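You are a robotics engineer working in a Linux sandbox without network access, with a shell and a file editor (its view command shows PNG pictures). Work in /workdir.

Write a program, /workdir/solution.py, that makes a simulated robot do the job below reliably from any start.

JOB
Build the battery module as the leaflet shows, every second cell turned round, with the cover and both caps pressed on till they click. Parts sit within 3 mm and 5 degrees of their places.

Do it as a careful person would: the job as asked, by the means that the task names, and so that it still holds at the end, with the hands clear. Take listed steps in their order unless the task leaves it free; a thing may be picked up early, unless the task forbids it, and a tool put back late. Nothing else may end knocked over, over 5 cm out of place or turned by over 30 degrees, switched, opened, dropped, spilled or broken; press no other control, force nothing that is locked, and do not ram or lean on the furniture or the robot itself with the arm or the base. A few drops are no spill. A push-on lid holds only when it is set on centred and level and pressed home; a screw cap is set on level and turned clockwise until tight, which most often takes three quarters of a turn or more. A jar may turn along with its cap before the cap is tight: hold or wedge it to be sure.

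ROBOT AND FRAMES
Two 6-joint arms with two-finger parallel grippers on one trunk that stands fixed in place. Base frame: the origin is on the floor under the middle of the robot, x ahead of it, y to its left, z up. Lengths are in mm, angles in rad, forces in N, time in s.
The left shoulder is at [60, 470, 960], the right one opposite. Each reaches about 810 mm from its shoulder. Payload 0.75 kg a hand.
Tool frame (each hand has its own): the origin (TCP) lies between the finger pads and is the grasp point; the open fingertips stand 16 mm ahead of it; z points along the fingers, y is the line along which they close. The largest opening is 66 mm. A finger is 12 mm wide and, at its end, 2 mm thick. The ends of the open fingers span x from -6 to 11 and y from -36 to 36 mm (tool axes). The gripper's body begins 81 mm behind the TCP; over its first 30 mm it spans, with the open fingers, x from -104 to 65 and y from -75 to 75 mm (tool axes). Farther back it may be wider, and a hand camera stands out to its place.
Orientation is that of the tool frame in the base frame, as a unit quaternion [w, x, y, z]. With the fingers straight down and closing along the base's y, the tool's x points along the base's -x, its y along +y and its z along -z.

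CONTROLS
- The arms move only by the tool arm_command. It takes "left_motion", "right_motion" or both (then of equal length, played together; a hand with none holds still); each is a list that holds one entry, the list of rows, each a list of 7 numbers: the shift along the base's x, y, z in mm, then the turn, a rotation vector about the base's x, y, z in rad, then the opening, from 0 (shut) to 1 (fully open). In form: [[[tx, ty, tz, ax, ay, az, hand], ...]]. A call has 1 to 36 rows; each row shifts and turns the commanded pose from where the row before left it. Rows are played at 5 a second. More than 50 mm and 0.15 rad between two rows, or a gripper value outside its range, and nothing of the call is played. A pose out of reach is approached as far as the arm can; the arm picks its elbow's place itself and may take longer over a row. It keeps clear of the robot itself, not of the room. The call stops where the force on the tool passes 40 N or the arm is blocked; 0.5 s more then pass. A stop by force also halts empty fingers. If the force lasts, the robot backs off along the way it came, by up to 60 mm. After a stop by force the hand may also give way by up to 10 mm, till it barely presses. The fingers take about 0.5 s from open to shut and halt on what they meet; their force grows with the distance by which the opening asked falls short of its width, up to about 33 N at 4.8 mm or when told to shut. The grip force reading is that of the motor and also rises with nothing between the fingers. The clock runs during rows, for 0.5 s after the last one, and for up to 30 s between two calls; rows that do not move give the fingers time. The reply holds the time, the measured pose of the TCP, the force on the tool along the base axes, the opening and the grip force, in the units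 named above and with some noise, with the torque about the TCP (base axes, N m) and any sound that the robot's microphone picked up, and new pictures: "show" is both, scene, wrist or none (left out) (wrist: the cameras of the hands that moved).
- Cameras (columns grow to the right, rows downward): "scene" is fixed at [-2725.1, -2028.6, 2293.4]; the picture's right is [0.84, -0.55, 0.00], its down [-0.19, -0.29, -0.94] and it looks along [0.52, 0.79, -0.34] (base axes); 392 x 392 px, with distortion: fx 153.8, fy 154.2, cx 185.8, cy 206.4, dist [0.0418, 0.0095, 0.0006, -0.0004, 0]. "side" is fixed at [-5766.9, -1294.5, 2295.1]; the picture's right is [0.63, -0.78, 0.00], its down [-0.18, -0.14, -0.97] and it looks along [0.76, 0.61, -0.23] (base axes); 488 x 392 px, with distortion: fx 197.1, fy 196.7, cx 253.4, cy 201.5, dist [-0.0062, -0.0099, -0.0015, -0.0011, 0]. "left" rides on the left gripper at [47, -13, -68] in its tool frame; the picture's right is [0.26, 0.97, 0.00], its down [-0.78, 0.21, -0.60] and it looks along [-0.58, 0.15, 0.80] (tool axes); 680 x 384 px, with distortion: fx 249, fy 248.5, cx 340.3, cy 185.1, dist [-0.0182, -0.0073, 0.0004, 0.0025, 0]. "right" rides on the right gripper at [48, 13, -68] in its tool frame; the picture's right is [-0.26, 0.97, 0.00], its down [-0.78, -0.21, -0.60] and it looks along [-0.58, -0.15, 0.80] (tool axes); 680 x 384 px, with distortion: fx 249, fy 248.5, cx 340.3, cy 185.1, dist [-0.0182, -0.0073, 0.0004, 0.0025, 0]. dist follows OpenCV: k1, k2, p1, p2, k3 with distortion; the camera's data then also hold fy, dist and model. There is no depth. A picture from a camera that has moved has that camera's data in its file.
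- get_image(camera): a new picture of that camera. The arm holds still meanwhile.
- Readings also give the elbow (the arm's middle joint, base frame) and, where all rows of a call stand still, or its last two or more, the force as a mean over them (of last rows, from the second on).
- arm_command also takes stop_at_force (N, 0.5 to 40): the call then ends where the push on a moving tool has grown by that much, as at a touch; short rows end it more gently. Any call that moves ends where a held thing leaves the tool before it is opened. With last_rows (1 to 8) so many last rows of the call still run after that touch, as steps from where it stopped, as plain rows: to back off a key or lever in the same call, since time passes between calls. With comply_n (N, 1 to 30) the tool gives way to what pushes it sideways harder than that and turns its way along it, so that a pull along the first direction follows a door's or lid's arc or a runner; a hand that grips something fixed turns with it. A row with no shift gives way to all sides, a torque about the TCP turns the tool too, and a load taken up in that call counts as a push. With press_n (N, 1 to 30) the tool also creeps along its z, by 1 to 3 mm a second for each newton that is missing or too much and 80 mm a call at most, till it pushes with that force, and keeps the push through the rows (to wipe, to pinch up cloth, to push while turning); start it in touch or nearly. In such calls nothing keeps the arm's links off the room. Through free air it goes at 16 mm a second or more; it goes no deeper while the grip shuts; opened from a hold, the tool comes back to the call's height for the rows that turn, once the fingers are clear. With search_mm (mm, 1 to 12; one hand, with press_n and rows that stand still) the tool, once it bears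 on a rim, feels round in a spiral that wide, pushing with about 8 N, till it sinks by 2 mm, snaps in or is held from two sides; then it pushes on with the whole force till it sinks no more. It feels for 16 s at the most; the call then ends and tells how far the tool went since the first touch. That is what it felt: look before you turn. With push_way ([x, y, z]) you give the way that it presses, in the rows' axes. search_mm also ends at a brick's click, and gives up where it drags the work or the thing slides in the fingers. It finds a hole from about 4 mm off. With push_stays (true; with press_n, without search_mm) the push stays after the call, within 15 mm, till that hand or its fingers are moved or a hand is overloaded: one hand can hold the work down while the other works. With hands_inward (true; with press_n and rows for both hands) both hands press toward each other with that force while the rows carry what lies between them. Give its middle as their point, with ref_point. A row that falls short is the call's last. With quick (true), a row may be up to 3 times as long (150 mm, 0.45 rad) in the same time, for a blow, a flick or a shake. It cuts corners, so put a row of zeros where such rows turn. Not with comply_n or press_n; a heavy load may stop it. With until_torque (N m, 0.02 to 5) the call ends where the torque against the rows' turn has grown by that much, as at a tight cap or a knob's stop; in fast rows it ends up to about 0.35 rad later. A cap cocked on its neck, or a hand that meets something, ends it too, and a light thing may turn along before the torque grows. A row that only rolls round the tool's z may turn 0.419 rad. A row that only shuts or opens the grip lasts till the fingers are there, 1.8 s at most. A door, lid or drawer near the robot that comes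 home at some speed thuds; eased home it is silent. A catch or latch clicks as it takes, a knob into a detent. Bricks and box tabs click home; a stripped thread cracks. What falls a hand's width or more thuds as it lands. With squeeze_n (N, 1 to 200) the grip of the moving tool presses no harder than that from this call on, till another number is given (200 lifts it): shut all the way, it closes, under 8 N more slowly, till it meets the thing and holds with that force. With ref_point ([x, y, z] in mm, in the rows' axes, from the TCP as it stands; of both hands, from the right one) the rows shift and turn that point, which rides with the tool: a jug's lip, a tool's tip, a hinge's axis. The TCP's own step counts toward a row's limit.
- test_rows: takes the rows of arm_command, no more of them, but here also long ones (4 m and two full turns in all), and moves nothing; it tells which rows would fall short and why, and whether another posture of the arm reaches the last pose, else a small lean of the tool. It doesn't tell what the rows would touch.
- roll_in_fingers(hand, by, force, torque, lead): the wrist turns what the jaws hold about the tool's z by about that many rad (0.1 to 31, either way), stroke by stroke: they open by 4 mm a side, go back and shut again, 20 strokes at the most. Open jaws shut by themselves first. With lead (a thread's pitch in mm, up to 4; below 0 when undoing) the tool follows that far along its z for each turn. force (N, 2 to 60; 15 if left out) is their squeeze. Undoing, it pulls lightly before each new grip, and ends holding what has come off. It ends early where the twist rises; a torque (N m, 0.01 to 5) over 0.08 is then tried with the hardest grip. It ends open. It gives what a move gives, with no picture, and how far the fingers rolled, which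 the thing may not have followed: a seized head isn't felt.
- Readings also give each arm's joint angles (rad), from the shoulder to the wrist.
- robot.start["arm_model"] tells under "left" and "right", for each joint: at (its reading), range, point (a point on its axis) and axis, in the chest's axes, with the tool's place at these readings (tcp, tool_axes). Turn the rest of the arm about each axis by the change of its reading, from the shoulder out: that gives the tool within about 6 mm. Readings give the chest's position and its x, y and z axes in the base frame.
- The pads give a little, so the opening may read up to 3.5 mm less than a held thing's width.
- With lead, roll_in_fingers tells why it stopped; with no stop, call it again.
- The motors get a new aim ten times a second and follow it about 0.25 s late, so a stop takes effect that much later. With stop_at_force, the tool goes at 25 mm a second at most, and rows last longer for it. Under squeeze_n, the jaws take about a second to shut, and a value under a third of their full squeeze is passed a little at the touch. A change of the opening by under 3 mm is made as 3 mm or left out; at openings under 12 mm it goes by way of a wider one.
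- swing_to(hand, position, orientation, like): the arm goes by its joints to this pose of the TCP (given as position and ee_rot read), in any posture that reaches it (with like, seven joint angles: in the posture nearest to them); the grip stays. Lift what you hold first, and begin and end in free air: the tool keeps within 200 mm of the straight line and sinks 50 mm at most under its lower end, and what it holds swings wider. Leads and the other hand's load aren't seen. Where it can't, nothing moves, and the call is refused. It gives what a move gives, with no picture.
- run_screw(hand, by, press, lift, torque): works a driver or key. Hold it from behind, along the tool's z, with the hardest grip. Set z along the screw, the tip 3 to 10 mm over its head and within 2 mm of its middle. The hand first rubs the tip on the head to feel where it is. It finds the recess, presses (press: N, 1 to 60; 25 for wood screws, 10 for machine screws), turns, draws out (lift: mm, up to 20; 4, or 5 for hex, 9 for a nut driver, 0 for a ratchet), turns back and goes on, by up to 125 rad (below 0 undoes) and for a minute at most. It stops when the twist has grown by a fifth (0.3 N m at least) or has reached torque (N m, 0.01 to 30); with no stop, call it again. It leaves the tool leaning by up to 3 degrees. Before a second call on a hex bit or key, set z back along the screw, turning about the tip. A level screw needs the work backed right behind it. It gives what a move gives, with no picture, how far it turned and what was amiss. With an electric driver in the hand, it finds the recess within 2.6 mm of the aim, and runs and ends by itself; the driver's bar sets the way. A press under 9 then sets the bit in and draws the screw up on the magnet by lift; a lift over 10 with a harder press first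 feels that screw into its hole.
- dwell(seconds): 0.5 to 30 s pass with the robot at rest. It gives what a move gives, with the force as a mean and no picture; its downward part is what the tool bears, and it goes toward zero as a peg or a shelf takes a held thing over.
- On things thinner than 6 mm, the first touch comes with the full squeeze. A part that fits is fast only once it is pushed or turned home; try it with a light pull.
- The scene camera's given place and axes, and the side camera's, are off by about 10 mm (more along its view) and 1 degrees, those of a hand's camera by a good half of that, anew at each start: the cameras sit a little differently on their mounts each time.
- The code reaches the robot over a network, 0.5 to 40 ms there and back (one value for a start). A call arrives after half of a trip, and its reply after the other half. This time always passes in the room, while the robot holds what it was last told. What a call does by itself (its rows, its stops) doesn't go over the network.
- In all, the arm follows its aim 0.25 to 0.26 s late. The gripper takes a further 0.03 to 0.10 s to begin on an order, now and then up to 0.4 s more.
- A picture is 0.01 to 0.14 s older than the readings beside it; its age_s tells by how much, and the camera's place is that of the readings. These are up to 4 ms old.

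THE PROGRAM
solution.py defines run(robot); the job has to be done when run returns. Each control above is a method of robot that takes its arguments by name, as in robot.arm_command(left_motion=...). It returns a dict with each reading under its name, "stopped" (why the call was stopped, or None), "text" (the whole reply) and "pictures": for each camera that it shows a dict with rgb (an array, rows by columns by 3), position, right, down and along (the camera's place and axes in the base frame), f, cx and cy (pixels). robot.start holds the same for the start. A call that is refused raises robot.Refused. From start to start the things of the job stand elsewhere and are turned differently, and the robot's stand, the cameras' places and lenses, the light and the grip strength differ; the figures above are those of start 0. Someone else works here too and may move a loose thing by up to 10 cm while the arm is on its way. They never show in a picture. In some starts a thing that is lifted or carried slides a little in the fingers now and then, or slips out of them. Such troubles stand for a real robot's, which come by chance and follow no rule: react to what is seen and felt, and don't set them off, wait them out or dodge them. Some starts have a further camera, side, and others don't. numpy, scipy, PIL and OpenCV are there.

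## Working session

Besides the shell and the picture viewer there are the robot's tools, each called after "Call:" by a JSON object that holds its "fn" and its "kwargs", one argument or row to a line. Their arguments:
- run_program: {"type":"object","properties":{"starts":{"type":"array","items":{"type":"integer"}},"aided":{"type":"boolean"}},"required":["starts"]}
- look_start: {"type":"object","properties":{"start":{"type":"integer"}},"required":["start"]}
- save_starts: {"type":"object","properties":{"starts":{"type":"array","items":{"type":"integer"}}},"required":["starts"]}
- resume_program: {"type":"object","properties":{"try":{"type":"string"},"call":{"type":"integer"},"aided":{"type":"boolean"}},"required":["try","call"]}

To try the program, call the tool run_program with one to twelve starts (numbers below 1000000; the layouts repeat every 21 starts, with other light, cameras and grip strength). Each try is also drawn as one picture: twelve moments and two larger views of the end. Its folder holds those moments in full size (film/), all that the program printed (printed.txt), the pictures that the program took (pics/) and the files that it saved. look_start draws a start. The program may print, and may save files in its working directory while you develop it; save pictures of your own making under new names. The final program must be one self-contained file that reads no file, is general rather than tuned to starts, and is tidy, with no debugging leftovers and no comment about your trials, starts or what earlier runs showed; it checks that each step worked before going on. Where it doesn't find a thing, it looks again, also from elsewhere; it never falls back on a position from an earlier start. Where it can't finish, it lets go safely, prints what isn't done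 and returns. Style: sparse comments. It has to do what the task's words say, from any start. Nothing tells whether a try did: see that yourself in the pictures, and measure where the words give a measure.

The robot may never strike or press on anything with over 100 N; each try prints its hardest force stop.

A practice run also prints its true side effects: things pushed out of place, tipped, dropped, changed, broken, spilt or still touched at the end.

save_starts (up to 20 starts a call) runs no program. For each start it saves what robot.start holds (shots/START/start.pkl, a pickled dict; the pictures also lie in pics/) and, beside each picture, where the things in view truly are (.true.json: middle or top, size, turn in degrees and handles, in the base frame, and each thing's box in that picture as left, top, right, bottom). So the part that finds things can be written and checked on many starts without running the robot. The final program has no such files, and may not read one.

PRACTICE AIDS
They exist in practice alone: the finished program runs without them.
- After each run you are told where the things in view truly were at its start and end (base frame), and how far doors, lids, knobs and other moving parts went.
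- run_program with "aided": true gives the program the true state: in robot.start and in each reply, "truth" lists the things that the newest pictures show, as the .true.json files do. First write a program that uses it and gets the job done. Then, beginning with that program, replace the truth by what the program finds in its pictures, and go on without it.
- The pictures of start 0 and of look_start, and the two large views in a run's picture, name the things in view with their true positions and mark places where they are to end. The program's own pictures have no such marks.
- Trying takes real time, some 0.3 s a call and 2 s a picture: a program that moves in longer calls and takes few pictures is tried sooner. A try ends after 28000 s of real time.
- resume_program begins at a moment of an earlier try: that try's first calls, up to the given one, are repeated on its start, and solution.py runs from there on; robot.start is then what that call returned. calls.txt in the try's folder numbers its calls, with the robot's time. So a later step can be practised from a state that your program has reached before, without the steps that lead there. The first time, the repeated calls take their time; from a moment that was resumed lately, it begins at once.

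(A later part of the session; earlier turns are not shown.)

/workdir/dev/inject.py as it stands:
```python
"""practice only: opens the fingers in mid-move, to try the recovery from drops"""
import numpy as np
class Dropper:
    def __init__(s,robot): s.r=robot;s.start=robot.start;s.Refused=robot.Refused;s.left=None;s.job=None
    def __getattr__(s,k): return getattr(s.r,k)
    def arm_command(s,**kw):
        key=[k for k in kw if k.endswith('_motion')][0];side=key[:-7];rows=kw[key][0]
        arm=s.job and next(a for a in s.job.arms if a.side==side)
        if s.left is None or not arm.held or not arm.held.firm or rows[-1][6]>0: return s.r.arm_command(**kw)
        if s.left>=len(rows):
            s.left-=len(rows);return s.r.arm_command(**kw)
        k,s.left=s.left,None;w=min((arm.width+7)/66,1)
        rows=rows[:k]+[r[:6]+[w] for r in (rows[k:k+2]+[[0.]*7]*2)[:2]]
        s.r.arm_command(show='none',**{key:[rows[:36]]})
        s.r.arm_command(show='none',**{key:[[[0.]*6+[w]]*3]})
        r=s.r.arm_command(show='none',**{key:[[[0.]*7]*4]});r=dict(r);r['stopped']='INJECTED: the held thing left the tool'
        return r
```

View /tmp/m.png

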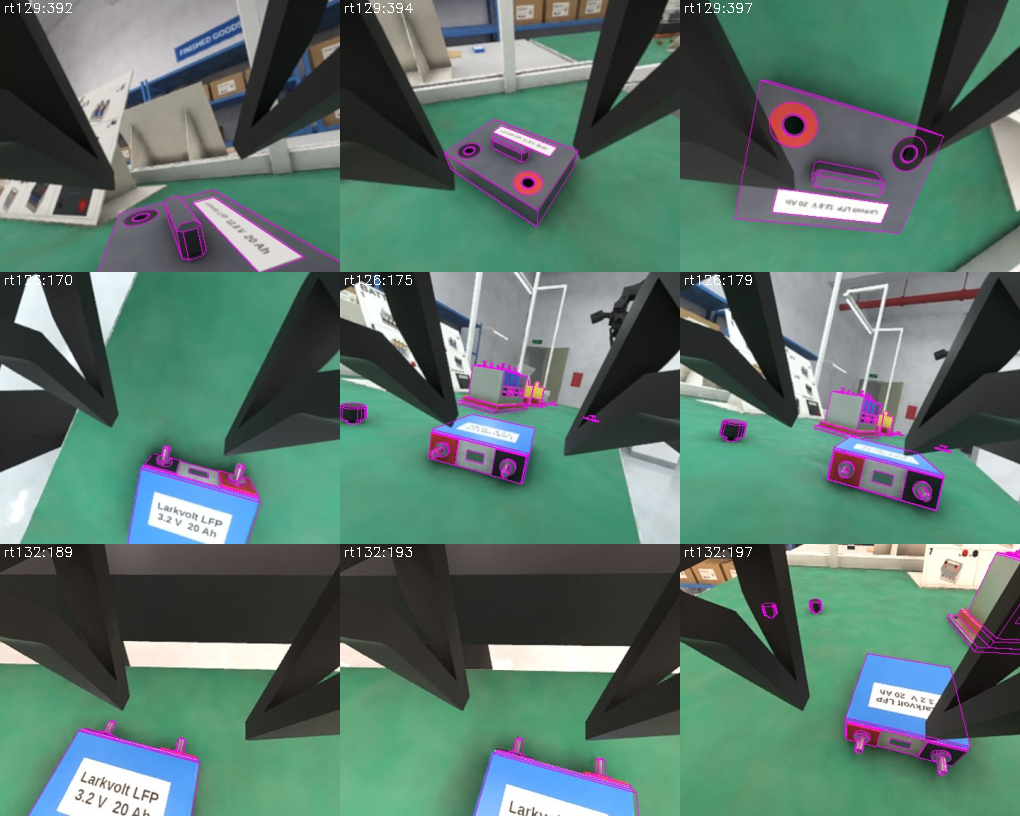

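```bash
cd /workdir; ls; wc -l src/*.py; cat solution.py; cat dev/build.py
```

```text
__pycache__
dev
main.py
pics
runs
shots
solution.py
src
start0
   163 src/a_geometry.py
   150 src/b_shapes.py
   301 src/c_vision.py
   123 src/d_search.py
   232 src/e_arm.py
   290 src/f_world.py
   424 src/g_plan.py
    60 src/h_steps.py
   603 src/i_job.py
  2346 total
import sys
sys.path.insert(0,'/workdir/dev')
from shim import *
from inject import Dropper
ODDS={'cell':.22,'separator':.4,'link':.25,'cover':.2,'red cap':.7,'black cap':.7}
def run(robot):
    D=Dropper(robot);job,S,resumed=begin(D);D.job=job
    rng=np.random.default_rng(int(os.getcwd().split('_start')[-1]));stuck=[]
    if not resumed: job.survey()
    dbg('lacking',job.world.lacking())
    for step in job.steps:
        if step.done or any(not s.done for s in step.on): continue
        D.left=int(rng.integers(4,30)) if rng.random()<ODDS[step.kind] else None
        try: job.achieve(step)
        except Exception as e:
            dbg('STUCK',str(e) if isinstance(e,Stuck) else traceback.format_exc());stuck.append(step.name);D.left=None;job.leave()
            if len(stuck)>1: break
    job.leave()
    dbg('FINISHED',stuck);print('finished',stuck)
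import glob
src='\n\n'.join(open(f).read() for f in sorted(glob.glob('/workdir/src/*.py')))
open('/workdir/main.py','w').write(src)
```

```bash
cd /workdir; sed -n 1,310p src/i_job.py
```

```text
# ---------------------------------------------------------------- the job

# Where the left hand surveys the table from: x, y, z, heading and tilt in degrees. The right hand mirrors it.
SURVEY = [(270, 560, 1040, 0, -15), (290, 330, 1040, -5, -20), (290, 110, 1030, -15, -10), (440, 90, 1000, -40, 0),
          (470, 250, 1010, 20, -10), (500, 480, 1020, -10, -10), (420, 330, 1020, -100, -20)]
PARKED = (310, 500, 1030, 0, 0)
SEATED = np.diag([0.8, 0.5, 0.8, 0.015, 0.03, 0.015]) ** 2
SLIPPED = np.diag([3, 0.5, 3, 0.02, 0.1, 0.02]) ** 2
ADRIFT = np.diag([5, 5, 5, 0.15, 0.15, 0.15]) ** 2
ASKEW = np.diag([2, 2, 2, 0.1, 0.1, 0.1]) ** 2
SLIPS = [(0, 0), (0, 5), (0, 8), (0, 11)] + [(s * angle, 2) for angle in (0.25, 0.5, 0.75, 1.0) for s in (1, -1)]
IN_SEAT = (1, 1, 1.2, 0.02, 0.02, 0.02)
PECKS, ATTEMPTS = 8, 20
FORCES = (7, 12, 16, 20, 23, 26, 28, 30, 32, 34)


class Held:
    """A part between the fingers, with its pose in the tool frame."""

    def __init__(self, kind, pose, width, firm):
        self.kind, self.shape, self.pose, self.width, self.firm = kind, SHAPES[kind], pose, width, bool(firm)
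        self.weight, self.setbacks = WEIGHT.get(kind, 0.0), 0


def posture(arm, x, y, z, heading, tilt):
    s = np.sign(SHOULDER[arm.side][1])
    return arm.joints(frame((x, s * y, z), tool_down(np.radians(s * heading), np.radians(tilt))))


class Job:
    def __init__(self, robot):
        self.arms = [Arm(robot, side) for side in SHOULDER]
        self.world, self.steps = World(self.arms), leaflet_steps()
        self.misses, self.eyes, self.planner, self.active = [], [], None, self.arms[0]

    # ------------------------------------------------------------ moving and looking

    def travel(self, arm, q, look=False, without=()):
        for other in self.arms:
            if other is not arm and norm(other.tool()[:3, 3] - other.pose(posture(other, *PARKED))[:3, 3]) > 60:
                self.park(other)
        self.active = arm
        self.move(arm, q, look, without)

    def move(self, arm, q, look=False, without=()):
        legs = route(self.world, arm, arm.q, q, arm.held, arm.width, without)
        if legs is None:
            raise Trouble("no clear way")
        self.glide(arm, legs, 28 if arm.held else 42, learn=0.3, look=look)

    def glide(self, arm, legs, speed, **options):
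        if not arm.glide(legs, speed, **options):
            raise Trouble(arm.reply["stopped"] or "out of reach")
        if arm.held and not arm.holds():
            raise Trouble(f"the {arm.held.kind} slipped out")

    def park(self, arm):
        self.move(arm, posture(arm, *PARKED))

    def shift(self, arm, T, speed=12, **options):
        self.glide(arm, [straight(arm, arm.tool(), T, arm.weight())], speed, **options)

    def see(self, arm):
        view = arm.view()
        self.world.observe(arm, view)
        view.bare, self.eyes = self.world.map(arm, view), self.eyes[-3:] + [view.pose[:3, 3]]
        snap(view, self.world.scene(arm, view), "see")  # DBG
        return view

    def survey(self):
        views = []
        for arm in self.arms:
            arm.swing(posture(arm, *PARKED))
        for arm in self.arms:
            for spot in SURVEY:
                if arm.glide([np.linspace(arm.q, posture(arm, *spot), 20)], learn=0.3, look=True):
                    views.append((arm, arm.view()))
            arm.glide([np.linspace(arm.q, posture(arm, *PARKED), 20)], learn=0.3)
        self.world.take_stock(views)

    def look_at(self, point, distances, earlier=(), without=()):
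        """Takes a picture of the point, from a side other than the earlier places of the camera."""
        options = [(cost + sum(4 * max(1 - norm(eye - e) / 130, 0) for e in earlier) + 0.7 * (arm is not self.active), arm, q)
                   for arm in self.arms for cost, q, eye in viewpoints(self.world, arm, point, distances, without)]
        for _, arm, q in sorted(options, key=lambda o: o[0])[:8]:
            if route(self.world, arm, arm.q, q, None, arm.width) is not None:
                self.travel(arm, q)
                arm.grip(OPEN, 3, look=True)
                return self.see(arm)

    def hunt(self, kind, looks=14):
        """Looks for a lacking part: round its last place, where the mat has been hidden, and then all over."""
        world, eyes, count = self.world, [], len(self.world.all(kind))
        odds = 1 + 60.0 * cv2.erode(np.uint8(world.mat < 1), np.ones((3, 3)))
        if kind in world.lost:
            odds += 200 * np.exp(-(norm(world.grid - world.lost[kind]) / 110) ** 2)
        spots = frame(np.dstack([world.grid, np.full(odds.shape, TABLE + 5)]).reshape(-1, 3))
        odds *= world.table & (clearance(spots, np.zeros((1, 4)), solids(world), False).reshape(odds.shape) > 12)
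        odds /= 1 + (np.min([norm(world.grid - p[:2]) for p in SHOULDER.values()], 0) / 720) ** 24
        for look in range(looks):
            if look == 3:
                world.fallen.add(kind)
            spot = world.grid.reshape(-1, 2)[cv2.blur(odds, (31, 31)).argmax()]
            view = self.look_at(np.r_[spot, TABLE + 10], (230, 320, 420), eyes)
            dbg("hunt", kind, spot, view is not None)  # DBG
            odds *= 1 - 0.6 * np.exp(-(norm(world.grid - spot) / 120) ** 2)
            if view:
                eyes.append(view.pose[:3, 3])
                odds[view.bare] *= 0.1
            if len(world.all(kind)) > count:
                return True
        return False

    def lose(self, kind, pose):
        """Notes where a part has got away, and looks for it there."""
        self.world.fallen.add(kind)
        self.world.lost[kind] = apply(pose, SHAPES[kind].middle)[:2]
        if kind in self.world.lacking():
            with suppress(Trouble):
                self.hunt(kind, 4)

    # ------------------------------------------------------------ picking

    def shunned(self, arm, thing):
        G = grasps(thing.kind)
        costs = np.zeros(len(G.cost))
        for a, T in self.misses:
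            costs += 2.5 * (a is arm) * (np.abs((thing.pose @ G.pose - T) * (100, 100, 100, 1)).max((1, 2)) < 25)
        return costs

    def hover(self, arm, T):
        """A posture drawn back from this tool pose, so that the camera shows what the fingers were at."""
        for back, up in ((45, 12), (35, 22), (60, 30), (20, 25), (0, 30)):
            q = arm.joints(within_reach(arm, shifted(T @ frame((0, 0, -back)), up * UP)))
            if room(arm, q[None], hand_balls(OPEN), solids(self.world))[0] > 4 and route(self.world, arm, arm.q, q, None, arm.width):
                return q

    def fetch(self, step):
        things = [thing for thing in self.world.all(step.kind) if thing.loose]
        things = [thing for thing in things if norm((thing.pose - step.place(self.world))[:2, 3]) < 60] or things
        self.planner, G = Planner(self.world, step), grasps(step.kind)
        lying = [thing for thing in things if thing.kind in WEIGHT and not thing.upright()]
        picks = self.planner.picks([thing for thing in things if thing not in lying or thing.pose[2, 2] > 0.5], self.shunned)
        plans = itertools.chain([plan for plan in picks if plan.thing not in lying or G.firm[plan.grasp]][:24],
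                                *(itertools.islice(raisings(self.world, thing, self.shunned), 12) for thing in lying))
        for plan in plans:
            arm, pose, tipping = plan.arm, G.pose[plan.grasp], plan.goal.ndim == 3
            T = plan.thing.pose @ planar(0, 0, 0, plan.tweak.skew) @ pose
            held, q = Held(step.kind, inv(pose), G.width[plan.grasp], G.firm[plan.grasp]), arm.joints(T)
            if tipping:
                held.weight /= 2
            elif (plan.thing.on_mat() and arm.overload(q, held.weight) > 0.3
                  and not retreat(self.world, arm, q, held, [plan.thing], RESERVE)):
                continue
            hover = self.hover(arm, T)
            if hover is None:
                continue
            dbg("pick", step.name, arm.side, plan.thing.pose[:3, 3], "cost %.1f" % plan.cost, plan.tweak[1:3], plan.final, "tilt %.0f" % np.degrees(np.arccos(-T[2, 2])), held.width, "over %.1f q2 %.2f" % (arm.overload(q, held.weight), q[2]), "" if plan.thing.upright() else "LYING")  # DBG
            expected = plan.thing.pose
            if self.grasp(plan, held, hover):
                if tipping:
                    self.tip(arm, plan.thing.pose @ inv(expected) @ plan.goal)
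                else:
                    self.lift(arm, plan.tweak.skew)
                self.misses.pop()
            return
        for thing in things:
            self.look_at(thing.middle(), (170, 250), self.eyes, [thing])
        if not any(thing in self.world.things and self.coax(thing) for thing in things):
            raise Trouble(f"no way to pick the {step.kind}")

    def coax(self, thing):
        """Slides a part that can't be gripped where it lies to a better spot, if there is a way."""
        for arm, T, d in itertools.islice(drags(self.world, thing), 8):
            above, low = arm.joints(shifted(T, 20 * UP)), shifted(T, -6 * UP)
            if route(self.world, arm, arm.q, above, None, 0) is not None:
                dbg("coax", arm.side, T[:3, 3], d, np.degrees(np.arccos(-T[2, 2])))  # DBG
                arm.grip(0, 3)
                self.travel(arm, above)
                self.world.remove(thing)
                with suppress(Trouble):
                    self.shift(arm, low, 5)
                    self.glide(arm, [straight(arm, low, shifted(low, d))], 10)
                dbg("coaxed", (arm.tool() - T)[:3, 3], arm.force)  # DBG
                self.shift(arm, shifted(arm.tool(), 40 * UP))
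                self.lose(thing.kind, shifted(thing.pose, d))
                return True

    def grasp(self, plan, held, hover):
        """Closes the fingers on a part, unless a close look shows it to be elsewhere."""
        arm, thing = plan.arm, plan.thing
        before, opening = thing.pose, min(held.width + 2 * plan.tweak.spare, OPEN)
        self.travel(arm, hover)
        arm.grip(OPEN, 3, look=True)
        view = self.see(arm)
        pose = thing.pose @ planar(0, 0, 0, plan.tweak.skew)
        T = pose @ inv(held.pose)
        if thing not in self.world.things or norm((thing.pose - before)[:3, 3]) > 12:
            dbg("moved")  # DBG
            return False
        self.misses.append((arm, T))
        if thing not in view.measured:
            self.look_at(thing.middle(), (170, 250), self.eyes, [thing])
            raise Trouble(f"the {thing.kind} does not show clearly")
        if room(arm, arm.joints(T[None]), hand_balls(opening), solids(self.world, [thing]))[0] < 0:
            raise Trouble(f"something is in the way of the {thing.kind}")
        pad = frame(apply(T, PAD), turn(2, np.arctan2(T[1, 1], T[0, 1])))
        arm.grip(opening, 2)
        over = arm.joints(shifted(T, 18 * UP))
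        leg = straight(arm, arm.tool(), arm.pose(over))
        if room(arm, leg, hand_balls(arm.width), solids(self.world)).min() > 3:
            self.glide(arm, [leg], 14, learn=0.3)
        else:
            self.move(arm, over)
        arm.settle(shifted(pad, 18 * UP), inv(T) @ pad, (2.5, 2.5, 3, 0.03, 0.03, 0.03), 3)
        self.shift(arm, T, 8)
        arm.settle(pad, inv(T) @ pad, (1.5, 1.5, 1.2, 0.03, 0.03, 0.03), 5)
        if thing.middle()[2] < TABLE + 3:
            arm.dip(4)
        dbg("at pick", arm.error(pad, inv(T) @ pad))  # DBG
        arm.grip(0, 6)
        dbg("width", arm.width, arm.error(pad, inv(T) @ pad))  # DBG
        if not max(held.width - 4.5, 0.6) < arm.width < held.width + 9:
            arm.grip(max(opening, arm.width + 8))
            self.world.fallen.add(thing.kind)
            raise Trouble(f"missed the {thing.kind}")
        held.pose = inv(arm.tool()) @ pose
        held.pose[1, 3] -= apply(held.pose @ inv(pose), pad[:3, 3])[1]
        held.pose = inv(unspun(held.kind, inv(held.pose[None]))[0])
        self.world.remove(thing)
        arm.held, held.width = held, max(held.width, arm.width)
        return True

    def lift(self, arm, skew):
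        held = arm.held
        if arm.overload(arm.q, held.weight) > 0.3 or not held.firm:
            self.draw_in(arm)
        if held.firm:
            self.shift(arm, shifted(arm.tool(), 40 * UP), 10, look=True)
            self.check_grip(arm, 1, [held.pose @ planar(0, 0, 0, -share * skew) for share in (1, 0.5) if skew])

    def tip(self, arm, poses):
        """Leads a fallen part through these poses, with its edge on the table, and lets go."""
        try:
            self.glide(arm, [arm.joints(poses @ inv(arm.held.pose))], 10)
            dbg("tipped", arm.error(poses[-1], arm.held.pose))  # DBG
            self.world.add(Thing(arm.held.kind, at_rest(arm.held.shape, poses[-1]), ROUGHLY))
        finally:
            self.world.lost[arm.held.kind] = (arm.tool() @ arm.held.pose)[:2, 3]
            self.release(arm, 8)
        self.shift(arm, shifted(arm.tool(), 35 * UP))

    def draw_in(self, arm):
        legs = retreat(self.world, arm, arm.q, arm.held)
        if legs is None:
            raise Trouble(f"no room to draw the {arm.held.kind} in")
        dbg("draw in", [len(l) for l in legs], "aside %.2f" % (legs[1][-1] - legs[1][0])[0], arm.q[1:3], legs[3][-1, 1:3])  # DBG
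        if legs[1][0, 0] != legs[1][-1, 0] or len(legs[2]) > 3:
            self.glide(arm, legs[:3], 14)
        self.glide(arm, legs[3:], 10, dragging=True)
        dbg("drawn", log(inv(arm.pose(legs[3][-1]) @ arm.held.pose) @ arm.tool() @ arm.held.pose), arm.force)  # DBG

    def check_grip(self, arm, firm=0.25, guesses=()):
        """Measures how the part sits in the fingers. Only a clearly better fit counts as a slip."""
        view, held = arm.view(), arm.held
        view.pose = arm.pose(view.q) @ arm.mount
        others, A = self.world.scene(arm, view)[:-1], adjoint(inv(frame(-PAD) @ held.pose))
        expected = inv(arm.mount) @ held.pose  # DBG
        poses = [frame(PAD - slide * arm.tool()[2, :3], turn(1, angle)) @ frame(-PAD) @ held.pose for angle, slide in SLIPS]

        def fit(pose, spread, reaches=(24, 12, 6, 3, 3)):
            return view.fit(held.shape, inv(arm.mount) @ pose, A @ spread @ A.T, others, reaches)

        edge_on = held.kind == "separator" and held.width < 15
        if edge_on:  # its colour then tells more than its edges
            k = np.argmin([view.misfit(inv(arm.mount) @ pose, others) * (1 + 2 * abs(angle)) + 100 * (slide > 0) + 100 * (angle != 0)
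                           for pose, (angle, slide) in zip(poses, SLIPS)])
            held.pose, firm = poses[k], 1 if k else firm
            guesses = [(poses[k], SLIPPED, 0.92)] if SLIPS[k][0] else [(pose, SEATED, 0.92) for pose in poses[:4]]
        else:
            guesses = [(pose, ASKEW, 0.92) for pose in guesses]
            guesses += [(pose, SLIPPED, 0.92 if abs(angle) < 0.6 else 0.65) for pose, (angle, _) in zip(poses, SLIPS)]
        best = fit(held.pose, SEATED * firm ** 2, (10, 5, 3) if firm > 0.5 else (3,))
        bar = (1.2 * best.match + 0.05 if held.kind in SMALL else best.match + 0.07) if best else 0
        for pose, spread, limit in guesses:
            other = bar < limit and fit(pose, spread)
            if other and other.match > bar and other.hits > 30:
                dbg("slip?", best and best.match, other.match)  # DBG
                best, bar = other, other.match + 0.02
        dbg("grip", best and (best.match, best.hits, log(inv(expected) @ best.pose)), arm.width)  # DBG
        snap(view, [(held.shape, best.pose if best else expected)] + others, "grip")  # DBG
        if best and best.match > 0.4:
            held.pose = arm.mount @ best.pose
        elif not edge_on:
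            raise Trouble(f"the {held.kind} does not show in the fingers")

    # ------------------------------------------------------------ placing

    def unload(self, arm, step):
        held = arm.held
        if not held.firm:
            return self.stand(arm, ROUGHLY)
        if held.setbacks >= (5 if held.kind == "separator" else 3):
            return self.put_away(arm)
        skip = held.setbacks // 2
        for plan in itertools.chain(itertools.islice(self.planner.places(arm), skip, 12), itertools.islice(self.planner.places(arm), skip)):
            height, error = step.gates[0].height + 20 if plan.final else 15, arm.error(plan.goal, held.pose)
            if plan.final and norm(error[:2]) < 10 and error[2] < height - 10 and norm(error[3:]) < 0.2:
                arm.play([], look=True)
                return self.insert(arm, step, plan)
```

```bash
cd /workdir; sed -n 310,603p src/i_job.py
```

```text
                return self.insert(arm, step, plan)
            above = postures(arm, shifted(plan.goal, height * UP)[None] @ inv(held.pose))[0]
            if route(self.world, arm, arm.q, above, held, arm.width) is not None:
                dbg("place", step.name, plan.goal[:3, 3], "cost %.1f" % plan.cost, plan.lift, plan.final, "over %.1f q2 %.2f" % (arm.overload(above, held.weight), above[2]))  # DBG
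                self.travel(arm, above, look=True)
                checkpoint(self, "above")  # DBG
                return self.insert(arm, step, plan) if plan.final else self.set_down(arm, plan.goal)
            if arm.overload(arm.q, held.weight) > RESERVE:
                break
        if arm.overload(arm.q, held.weight) and retreat(self.world, arm, arm.q, held):
            return self.draw_in(arm)
        if held.setbacks < 2:
            raise Trouble(f"no way to place the {held.kind}")
        self.put_away(arm)

    def headroom(self, arm):
        """How far the hand can go straight down before it or its load meets something."""
        depths = np.arange(0, 300, 2.0)
        gaps = clearance(shifted(arm.tool(), -depths[:, None] * UP), hand_balls(arm.width, arm.held), solids(self.world))
        return depths[np.r_[gaps[1:] < min(gaps[0] - 0.5, 0), True].argmax()]

    def put_away(self, arm):
        """Sets the held part down on the table: right below if that is free, else at the nearest place in reach."""
        held, T = arm.held, arm.tool() @ arm.held.pose
        if underside(held.shape, T) - self.headroom(arm) < 5 and self.world.on_table(T[None, :2, 3])[0]:
            return self.stand(arm, ROUGHLY)
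        places = np.vstack([staging_places(self.world, held.kind, rest, solids(self.world))
                            for rest in {UPRIGHT, *LAYS.get(held.kind, [])}])
        above = arm.joints(shifted(places, 15 * UP) @ inv(held.pose))
        costs = strain(above) + 0.01 * norm((places - T)[:, :2, 3]) + 9 * norm((places - T)[:, 2, :3])
        for k in np.argsort(costs)[:20]:
            if route(self.world, arm, arm.q, above[k], held, arm.width) is not None:
                self.travel(arm, above[k], look=True)
                return self.set_down(arm, places[k])
        raise Trouble(f"nowhere to put the {held.kind}")

    def set_down(self, arm, place):
        held, over = arm.held, shifted(place, 7 * UP)
        try:
            self.check_grip(arm)
        except Trouble:
            self.world.fallen.add(held.kind)
        self.shift(arm, over @ inv(held.pose), 8, learn=0.3)
        level = frame(apply(over, held.shape.middle))
        arm.settle(level, held.pose @ inv(over) @ level, (6, 6, 3, 0.02, 0.02, 0.08), 4)
        self.stand(arm, NEARBY)

    def stand(self, arm, spread):
        """Lowers the part that is held just over the table onto it, and lets go."""
        held = arm.held
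        self.shift(arm, shifted(arm.tool(), -(underside(held.shape, arm.tool() @ held.pose) + 2) * UP), 4)
        thing = Thing(held.kind, at_rest(held.shape, arm.tool() @ held.pose), spread)
        dbg("set down", log(arm.tool() @ held.pose))  # DBG
        self.release(arm, 8)
        if not self.world.add(thing).upright() or held.kind == "separator" or held.setbacks:
            self.world.fallen.add(held.kind)
            thing.spotted = np.inf
        self.shift(arm, shifted(arm.tool(), 35 * UP))

    def release(self, arm, spare):
        arm.grip(arm.held.width + 2 * spare, 4)
        arm.held = None

    def loosen(self):
        """Allows for the module having given a little."""
        self.world.renew(self.world.all("case")[0])
        for step in self.steps:
            step.thing = step.thing and self.world.renew(step.thing)

    def expect(self, step, pose):
        self.world.remove(step.thing)
        step.thing = None
        self.loosen()
        step.thing = self.world.add(Thing(step.kind, pose, IN_SEAT, loose=False))

    def pass_gate(self, arm, goal, gate):
        """Pecks at the likeliest spot that is left till the part sinks in, and tells where that was."""
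        held, spots = arm.held, np.stack(np.mgrid[-4:4.1:0.5, -4:4.1:0.5], -1).reshape(-1, 2)
        height, play, size = gate.height, np.array([gate.x, gate.y]), held.shape.high - held.shape.low
        chance = 1 / (1 + norm(spots) ** 2 / 4) ** 2
        fits = np.exp(-(((spots[:, None] - spots) / play) ** 2).sum(2) / 1.5)
        middle = shifted(goal, height * UP) @ frame((0, gate.shift, 0), turn(0, gate.lean))
        for peck in range(PECKS):
            lean = 0.015 + 0.006 * peck * (arm.overload(arm.q, held.weight) > 0)
            tolerance = np.r_[0.55 * play, 1.5, lean, lean, 0.8 * play.min() / size[:2].max() if held.shape.turns else 0.3]
            spot = frame(np.r_[spots[(fits @ chance).argmax()], 0])
            arc = arm.jacobian(arm.q, middle[:3, 3])[:3, 1]
            self.shift(arm, shifted(middle @ spot, 4 * arc / arc[2]) @ inv(held.pose), 8)
            ok = arm.settle(shifted(middle @ spot, 3 * arc / arc[2]), held.pose, tolerance, 6)
            before = arm.error(middle, held.pose)
            arm.dip(before[2] + 7)
            after = arm.error(middle, held.pose)
            dbg("gate", height, spot[:2, 3], ok, before, after)  # DBG
            if after[2] < -gate.drop:
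                return goal @ spot
            chance *= 1 - 0.85 * fits[norm(spots - before[:2] + before[2] * arc[:2] @ middle[:2, :2] / arc[2]).argmin()]
            self.shift(arm, shifted(arm.tool(), (4 - after[2]) * UP), 4, look=True)
            self.check_grip(arm)
        raise Trouble(f"the {held.kind} does not go in")

    def insert(self, arm, step, plan):
        held, own = arm.held, inv(step.seat(self.world)) @ plan.goal
        self.check_grip(arm)
        self.see(arm)
        goal = step.seat(self.world) @ own
        for gate in step.gates:
            if plan.lift < gate.height < arm.error(goal, held.pose)[2] + gate.drop:
                goal = self.pass_gate(arm, goal, gate)
        if step.kind in CLICKING:
            goal = shifted(goal, max(arm.error(goal, held.pose)[2], 0) * UP)
        elif arm.error(goal, held.pose)[2] > plan.lift + 1:
            self.shift(arm, shifted(goal, plan.lift * UP) @ inv(held.pose), 6)
        dbg("end", arm.error(goal, held.pose), arm.force)  # DBG
        self.release(arm, 3)
        self.expect(step, goal @ frame(R=inv(own)[:3, :3] @ turn(2, np.arctan2(own[1, 0], own[0, 0]))))
        T = arm.tool()
        self.shift(arm, shifted(T, 25 * UP))
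        hover = self.hover(arm, T)
        if hover is not None:
            self.move(arm, hover)
            arm.grip(OPEN, 3, look=True)
            self.see(arm)
        dbg("placed", step.thing.seen, step.offset(self.world), true(step))  # DBG

    # ------------------------------------------------------------ pressing and checking

    def clicked(self):
        return any(arm.snaps for arm in self.arms)

    def press(self, step):
        """Presses straight down on a part's top, harder and harder, and tells whether it is heard or felt to be home."""
        if step.kind in CLICKING and self.clicked():
            return True
        seat = step.seat(self.world)
        goal = frame(np.r_[(seat if step.kind in SMALL else step.thing.pose)[:2, 3], seat[2, 3] + TOPS[step.kind]])
        proud = max(step.offset(self.world)[2], 0)
        for arm, T, tip in pokes(self.world, goal[:3, 3], [step.thing], self.active)[:8]:
            above = arm.joints(shifted(T, (proud + 20) * UP))
            if route(self.world, arm, arm.q, above, None, arm.width) is not None:
                break
        else:
            raise Trouble(f"no way to press the {step.kind}")
        self.travel(arm, above)
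        arm.grip(0, 3)
        held = inv(T) @ goal
        self.shift(arm, shifted(T, (proud + 7) * UP), 8)
        arm.settle(shifted(goal, (proud + 6) * UP), held, (1.2, 1.2, 2.5, 0.04, 0.04, 0.1), 6)
        for _ in range(3):
            height = arm.error(goal, held)[2]
            arm.dip(min(height + 4, 14))
            if height < 10:
                break
        q, touch = arm.q, arm.error(goal, held)
        dbg("touch", arm.side, np.degrees(np.arccos(-T[2, 2])), touch)  # DBG
        for force in FORCES:
            pressed = arm.lean(q, tip, force)
            now = arm.error(goal, held)
            dbg("lean", force, now[:3], arm.force)  # DBG
            down = self.clicked() if step.kind in CLICKING else now[2] < 1.5 or force >= HARDEST[step.kind]
            if down or not pressed or norm((now - touch)[:2]) > 6:
                break
        arm.lean(q, tip, 0)
        home = self.clicked() if step.kind in CLICKING else abs(now[2]) < 2.3
        self.expect(step, shifted(seat, (not home) * max(now[2], 0) * UP))
        self.shift(arm, shifted(arm.tool(), 25 * UP))
        return home

    def inspect(self, step):
        """Looks at a part in the module, from several sides if need be, and tells whether it is in its place."""
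        eyes = []
        while True:
            distance, angle, _ = step.offset(self.world)
            if step.thing.seen and not step.thing.stray and step.thing.favour >= 0 and distance < 2.7 and angle < 0.07:
                return True
            if len(eyes) == 3:
                return False
            view = self.look_at(apply(step.thing.pose, TOPS[step.kind] * UP), (120, 160), eyes, [step.thing])
            eyes.append(view.pose[:3, 3] if view else np.zeros(3))
            dbg("inspect", step.thing.seen, step.offset(self.world), true(step))  # DBG

    def locate(self, step):
        """Searches round its seat for a part that is not as expected, and tells whether it was found."""
        thing, seat = step.thing, step.seat(self.world)
        view = self.look_at(apply(seat, TOPS[step.kind] * UP), (160, 200), self.eyes, [thing])
        if view is None:
            return False
        others, middle = self.world.scene(self.active, view, thing), frame(thing.shape.middle)
        starts = [shifted(seat, height * UP) @ middle @ frame(R=turn(axis, tilt)) @ inv(middle)
                  for height in (0, step.gates[-1].height) for axis, tilt in ((0, 0), (0, 0.3), (0, -0.3), (1, 0.3), (1, -0.3))]
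        fits = [view.fit(thing.shape, inv(view.pose) @ start, ADRIFT, others, (24, 12, 6, 3, 3)) for start in starts]
        best = max(filter(None, fits), key=lambda fit: fit.match, default=None)
        dbg("locate", best and (best.match, log(inv(seat) @ view.pose @ best.pose)))  # DBG
        if best is None or best.match < 0.72:
            return False
        self.expect(step, view.pose @ best.pose)
        return self.world.measure(self.active, view, step.thing)

    def finish(self, step):
        """Sees a part home. One that will not go home is left to be picked up again."""
        found = False
        for attempt in range(4):
            felt = (attempt > 0 or step.kind in CLICKING + ("link",)) and self.press(step)
            shown = self.inspect(step)
            if step.kind == "cell" and step.thing.favour < -8:
                found = True
                break
            step.done = felt or shown and step.kind not in CLICKING
            if step.done:
                return
            found = self.locate(step)
            distance, angle, proud = step.offset(self.world)
            if found and (distance ** 2 - proud ** 2 > 3.5 ** 2 or angle > 0.15) or not found and attempt:
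                break
        pose = step.thing.pose @ (HALF_TURN if step.thing.favour < -8 else frame())
        dbg("UNDO", found)  # DBG
        self.world.remove(step.thing)
        step.thing = None
        if found:
            self.world.add(Thing(step.kind, pose, IN_SEAT))
        self.lose(step.kind, pose)

    def recover(self, step):
        """Notes a setback, and where a part has left the fingers."""
        for arm in self.arms:
            held = arm.held
            if held and arm.holds():
                held.setbacks += 1
            elif held:
                T, arm.held = arm.tool() @ held.pose, None
                dbg("DROPPED", held.kind, T[:3, 3])  # DBG
                if norm((T - step.place(self.world))[:2, 3]) < 15:
                    self.expect(step, step.seat(self.world))
                else:
                    self.lose(held.kind, T)
            if not arm.held and room(arm, arm.q[None], hand_balls(arm.width), solids(self.world))[0] < 4:
                with suppress(Trouble):
                    self.shift(arm, shifted(arm.tool(), 35 * UP))

    def find(self, step):
        """Makes sure that the case and a part for this step are found."""
        for kind in ("case", step.kind):
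            if not any(thing.loose or kind == "case" for thing in self.world.all(kind)) and not self.hunt(kind):
                raise Stuck(f"no {kind} found")

    def achieve(self, step):
        for arm in self.arms:
            arm.snaps = 0
        for _ in range(ATTEMPTS):
            checkpoint(self, step.name)  # DBG
            carrier = next((arm for arm in self.arms if arm.held), None)
            try:
                if carrier:
                    self.unload(carrier, step)
                elif step.thing:
                    self.finish(step)
                else:
                    self.find(step)
                    self.fetch(step)
            except Trouble as trouble:
                dbg("TROUBLE", str(trouble)[:100])  # DBG
                self.recover(step)
            if step.done:
                return
        raise Stuck(f"the {step.name} does not get into its place")

    def leave(self):
        """Lets go of what is still held, as low down as can be, and takes the hands away."""
        for arm in sorted(self.arms, key=lambda arm: arm is not self.active):
            if arm.held:
                with suppress(Trouble):
                    self.put_away(arm)
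            if arm.held:
                with suppress(Trouble):
                    self.shift(arm, shifted(arm.tool(), -self.headroom(arm) * UP), 4)
                self.release(arm, 8)
            for _ in range(3):
                with suppress(Trouble):
                    self.park(arm)
                    break
                with suppress(Trouble):
                    self.shift(arm, shifted(arm.tool(), 50 * UP))


def run(robot):
    job = Job(robot)
    try:
        job.survey()
        for step in job.steps:
            job.achieve(step)
    except (Stuck, Trouble, np.linalg.LinAlgError) as reason:
        print("Stopped:", reason)
    job.leave()
    undone = [step.name for step in job.steps if not step.done]
    print("Not done: " + ", ".join(undone) if undone else "The battery module is built.")
```

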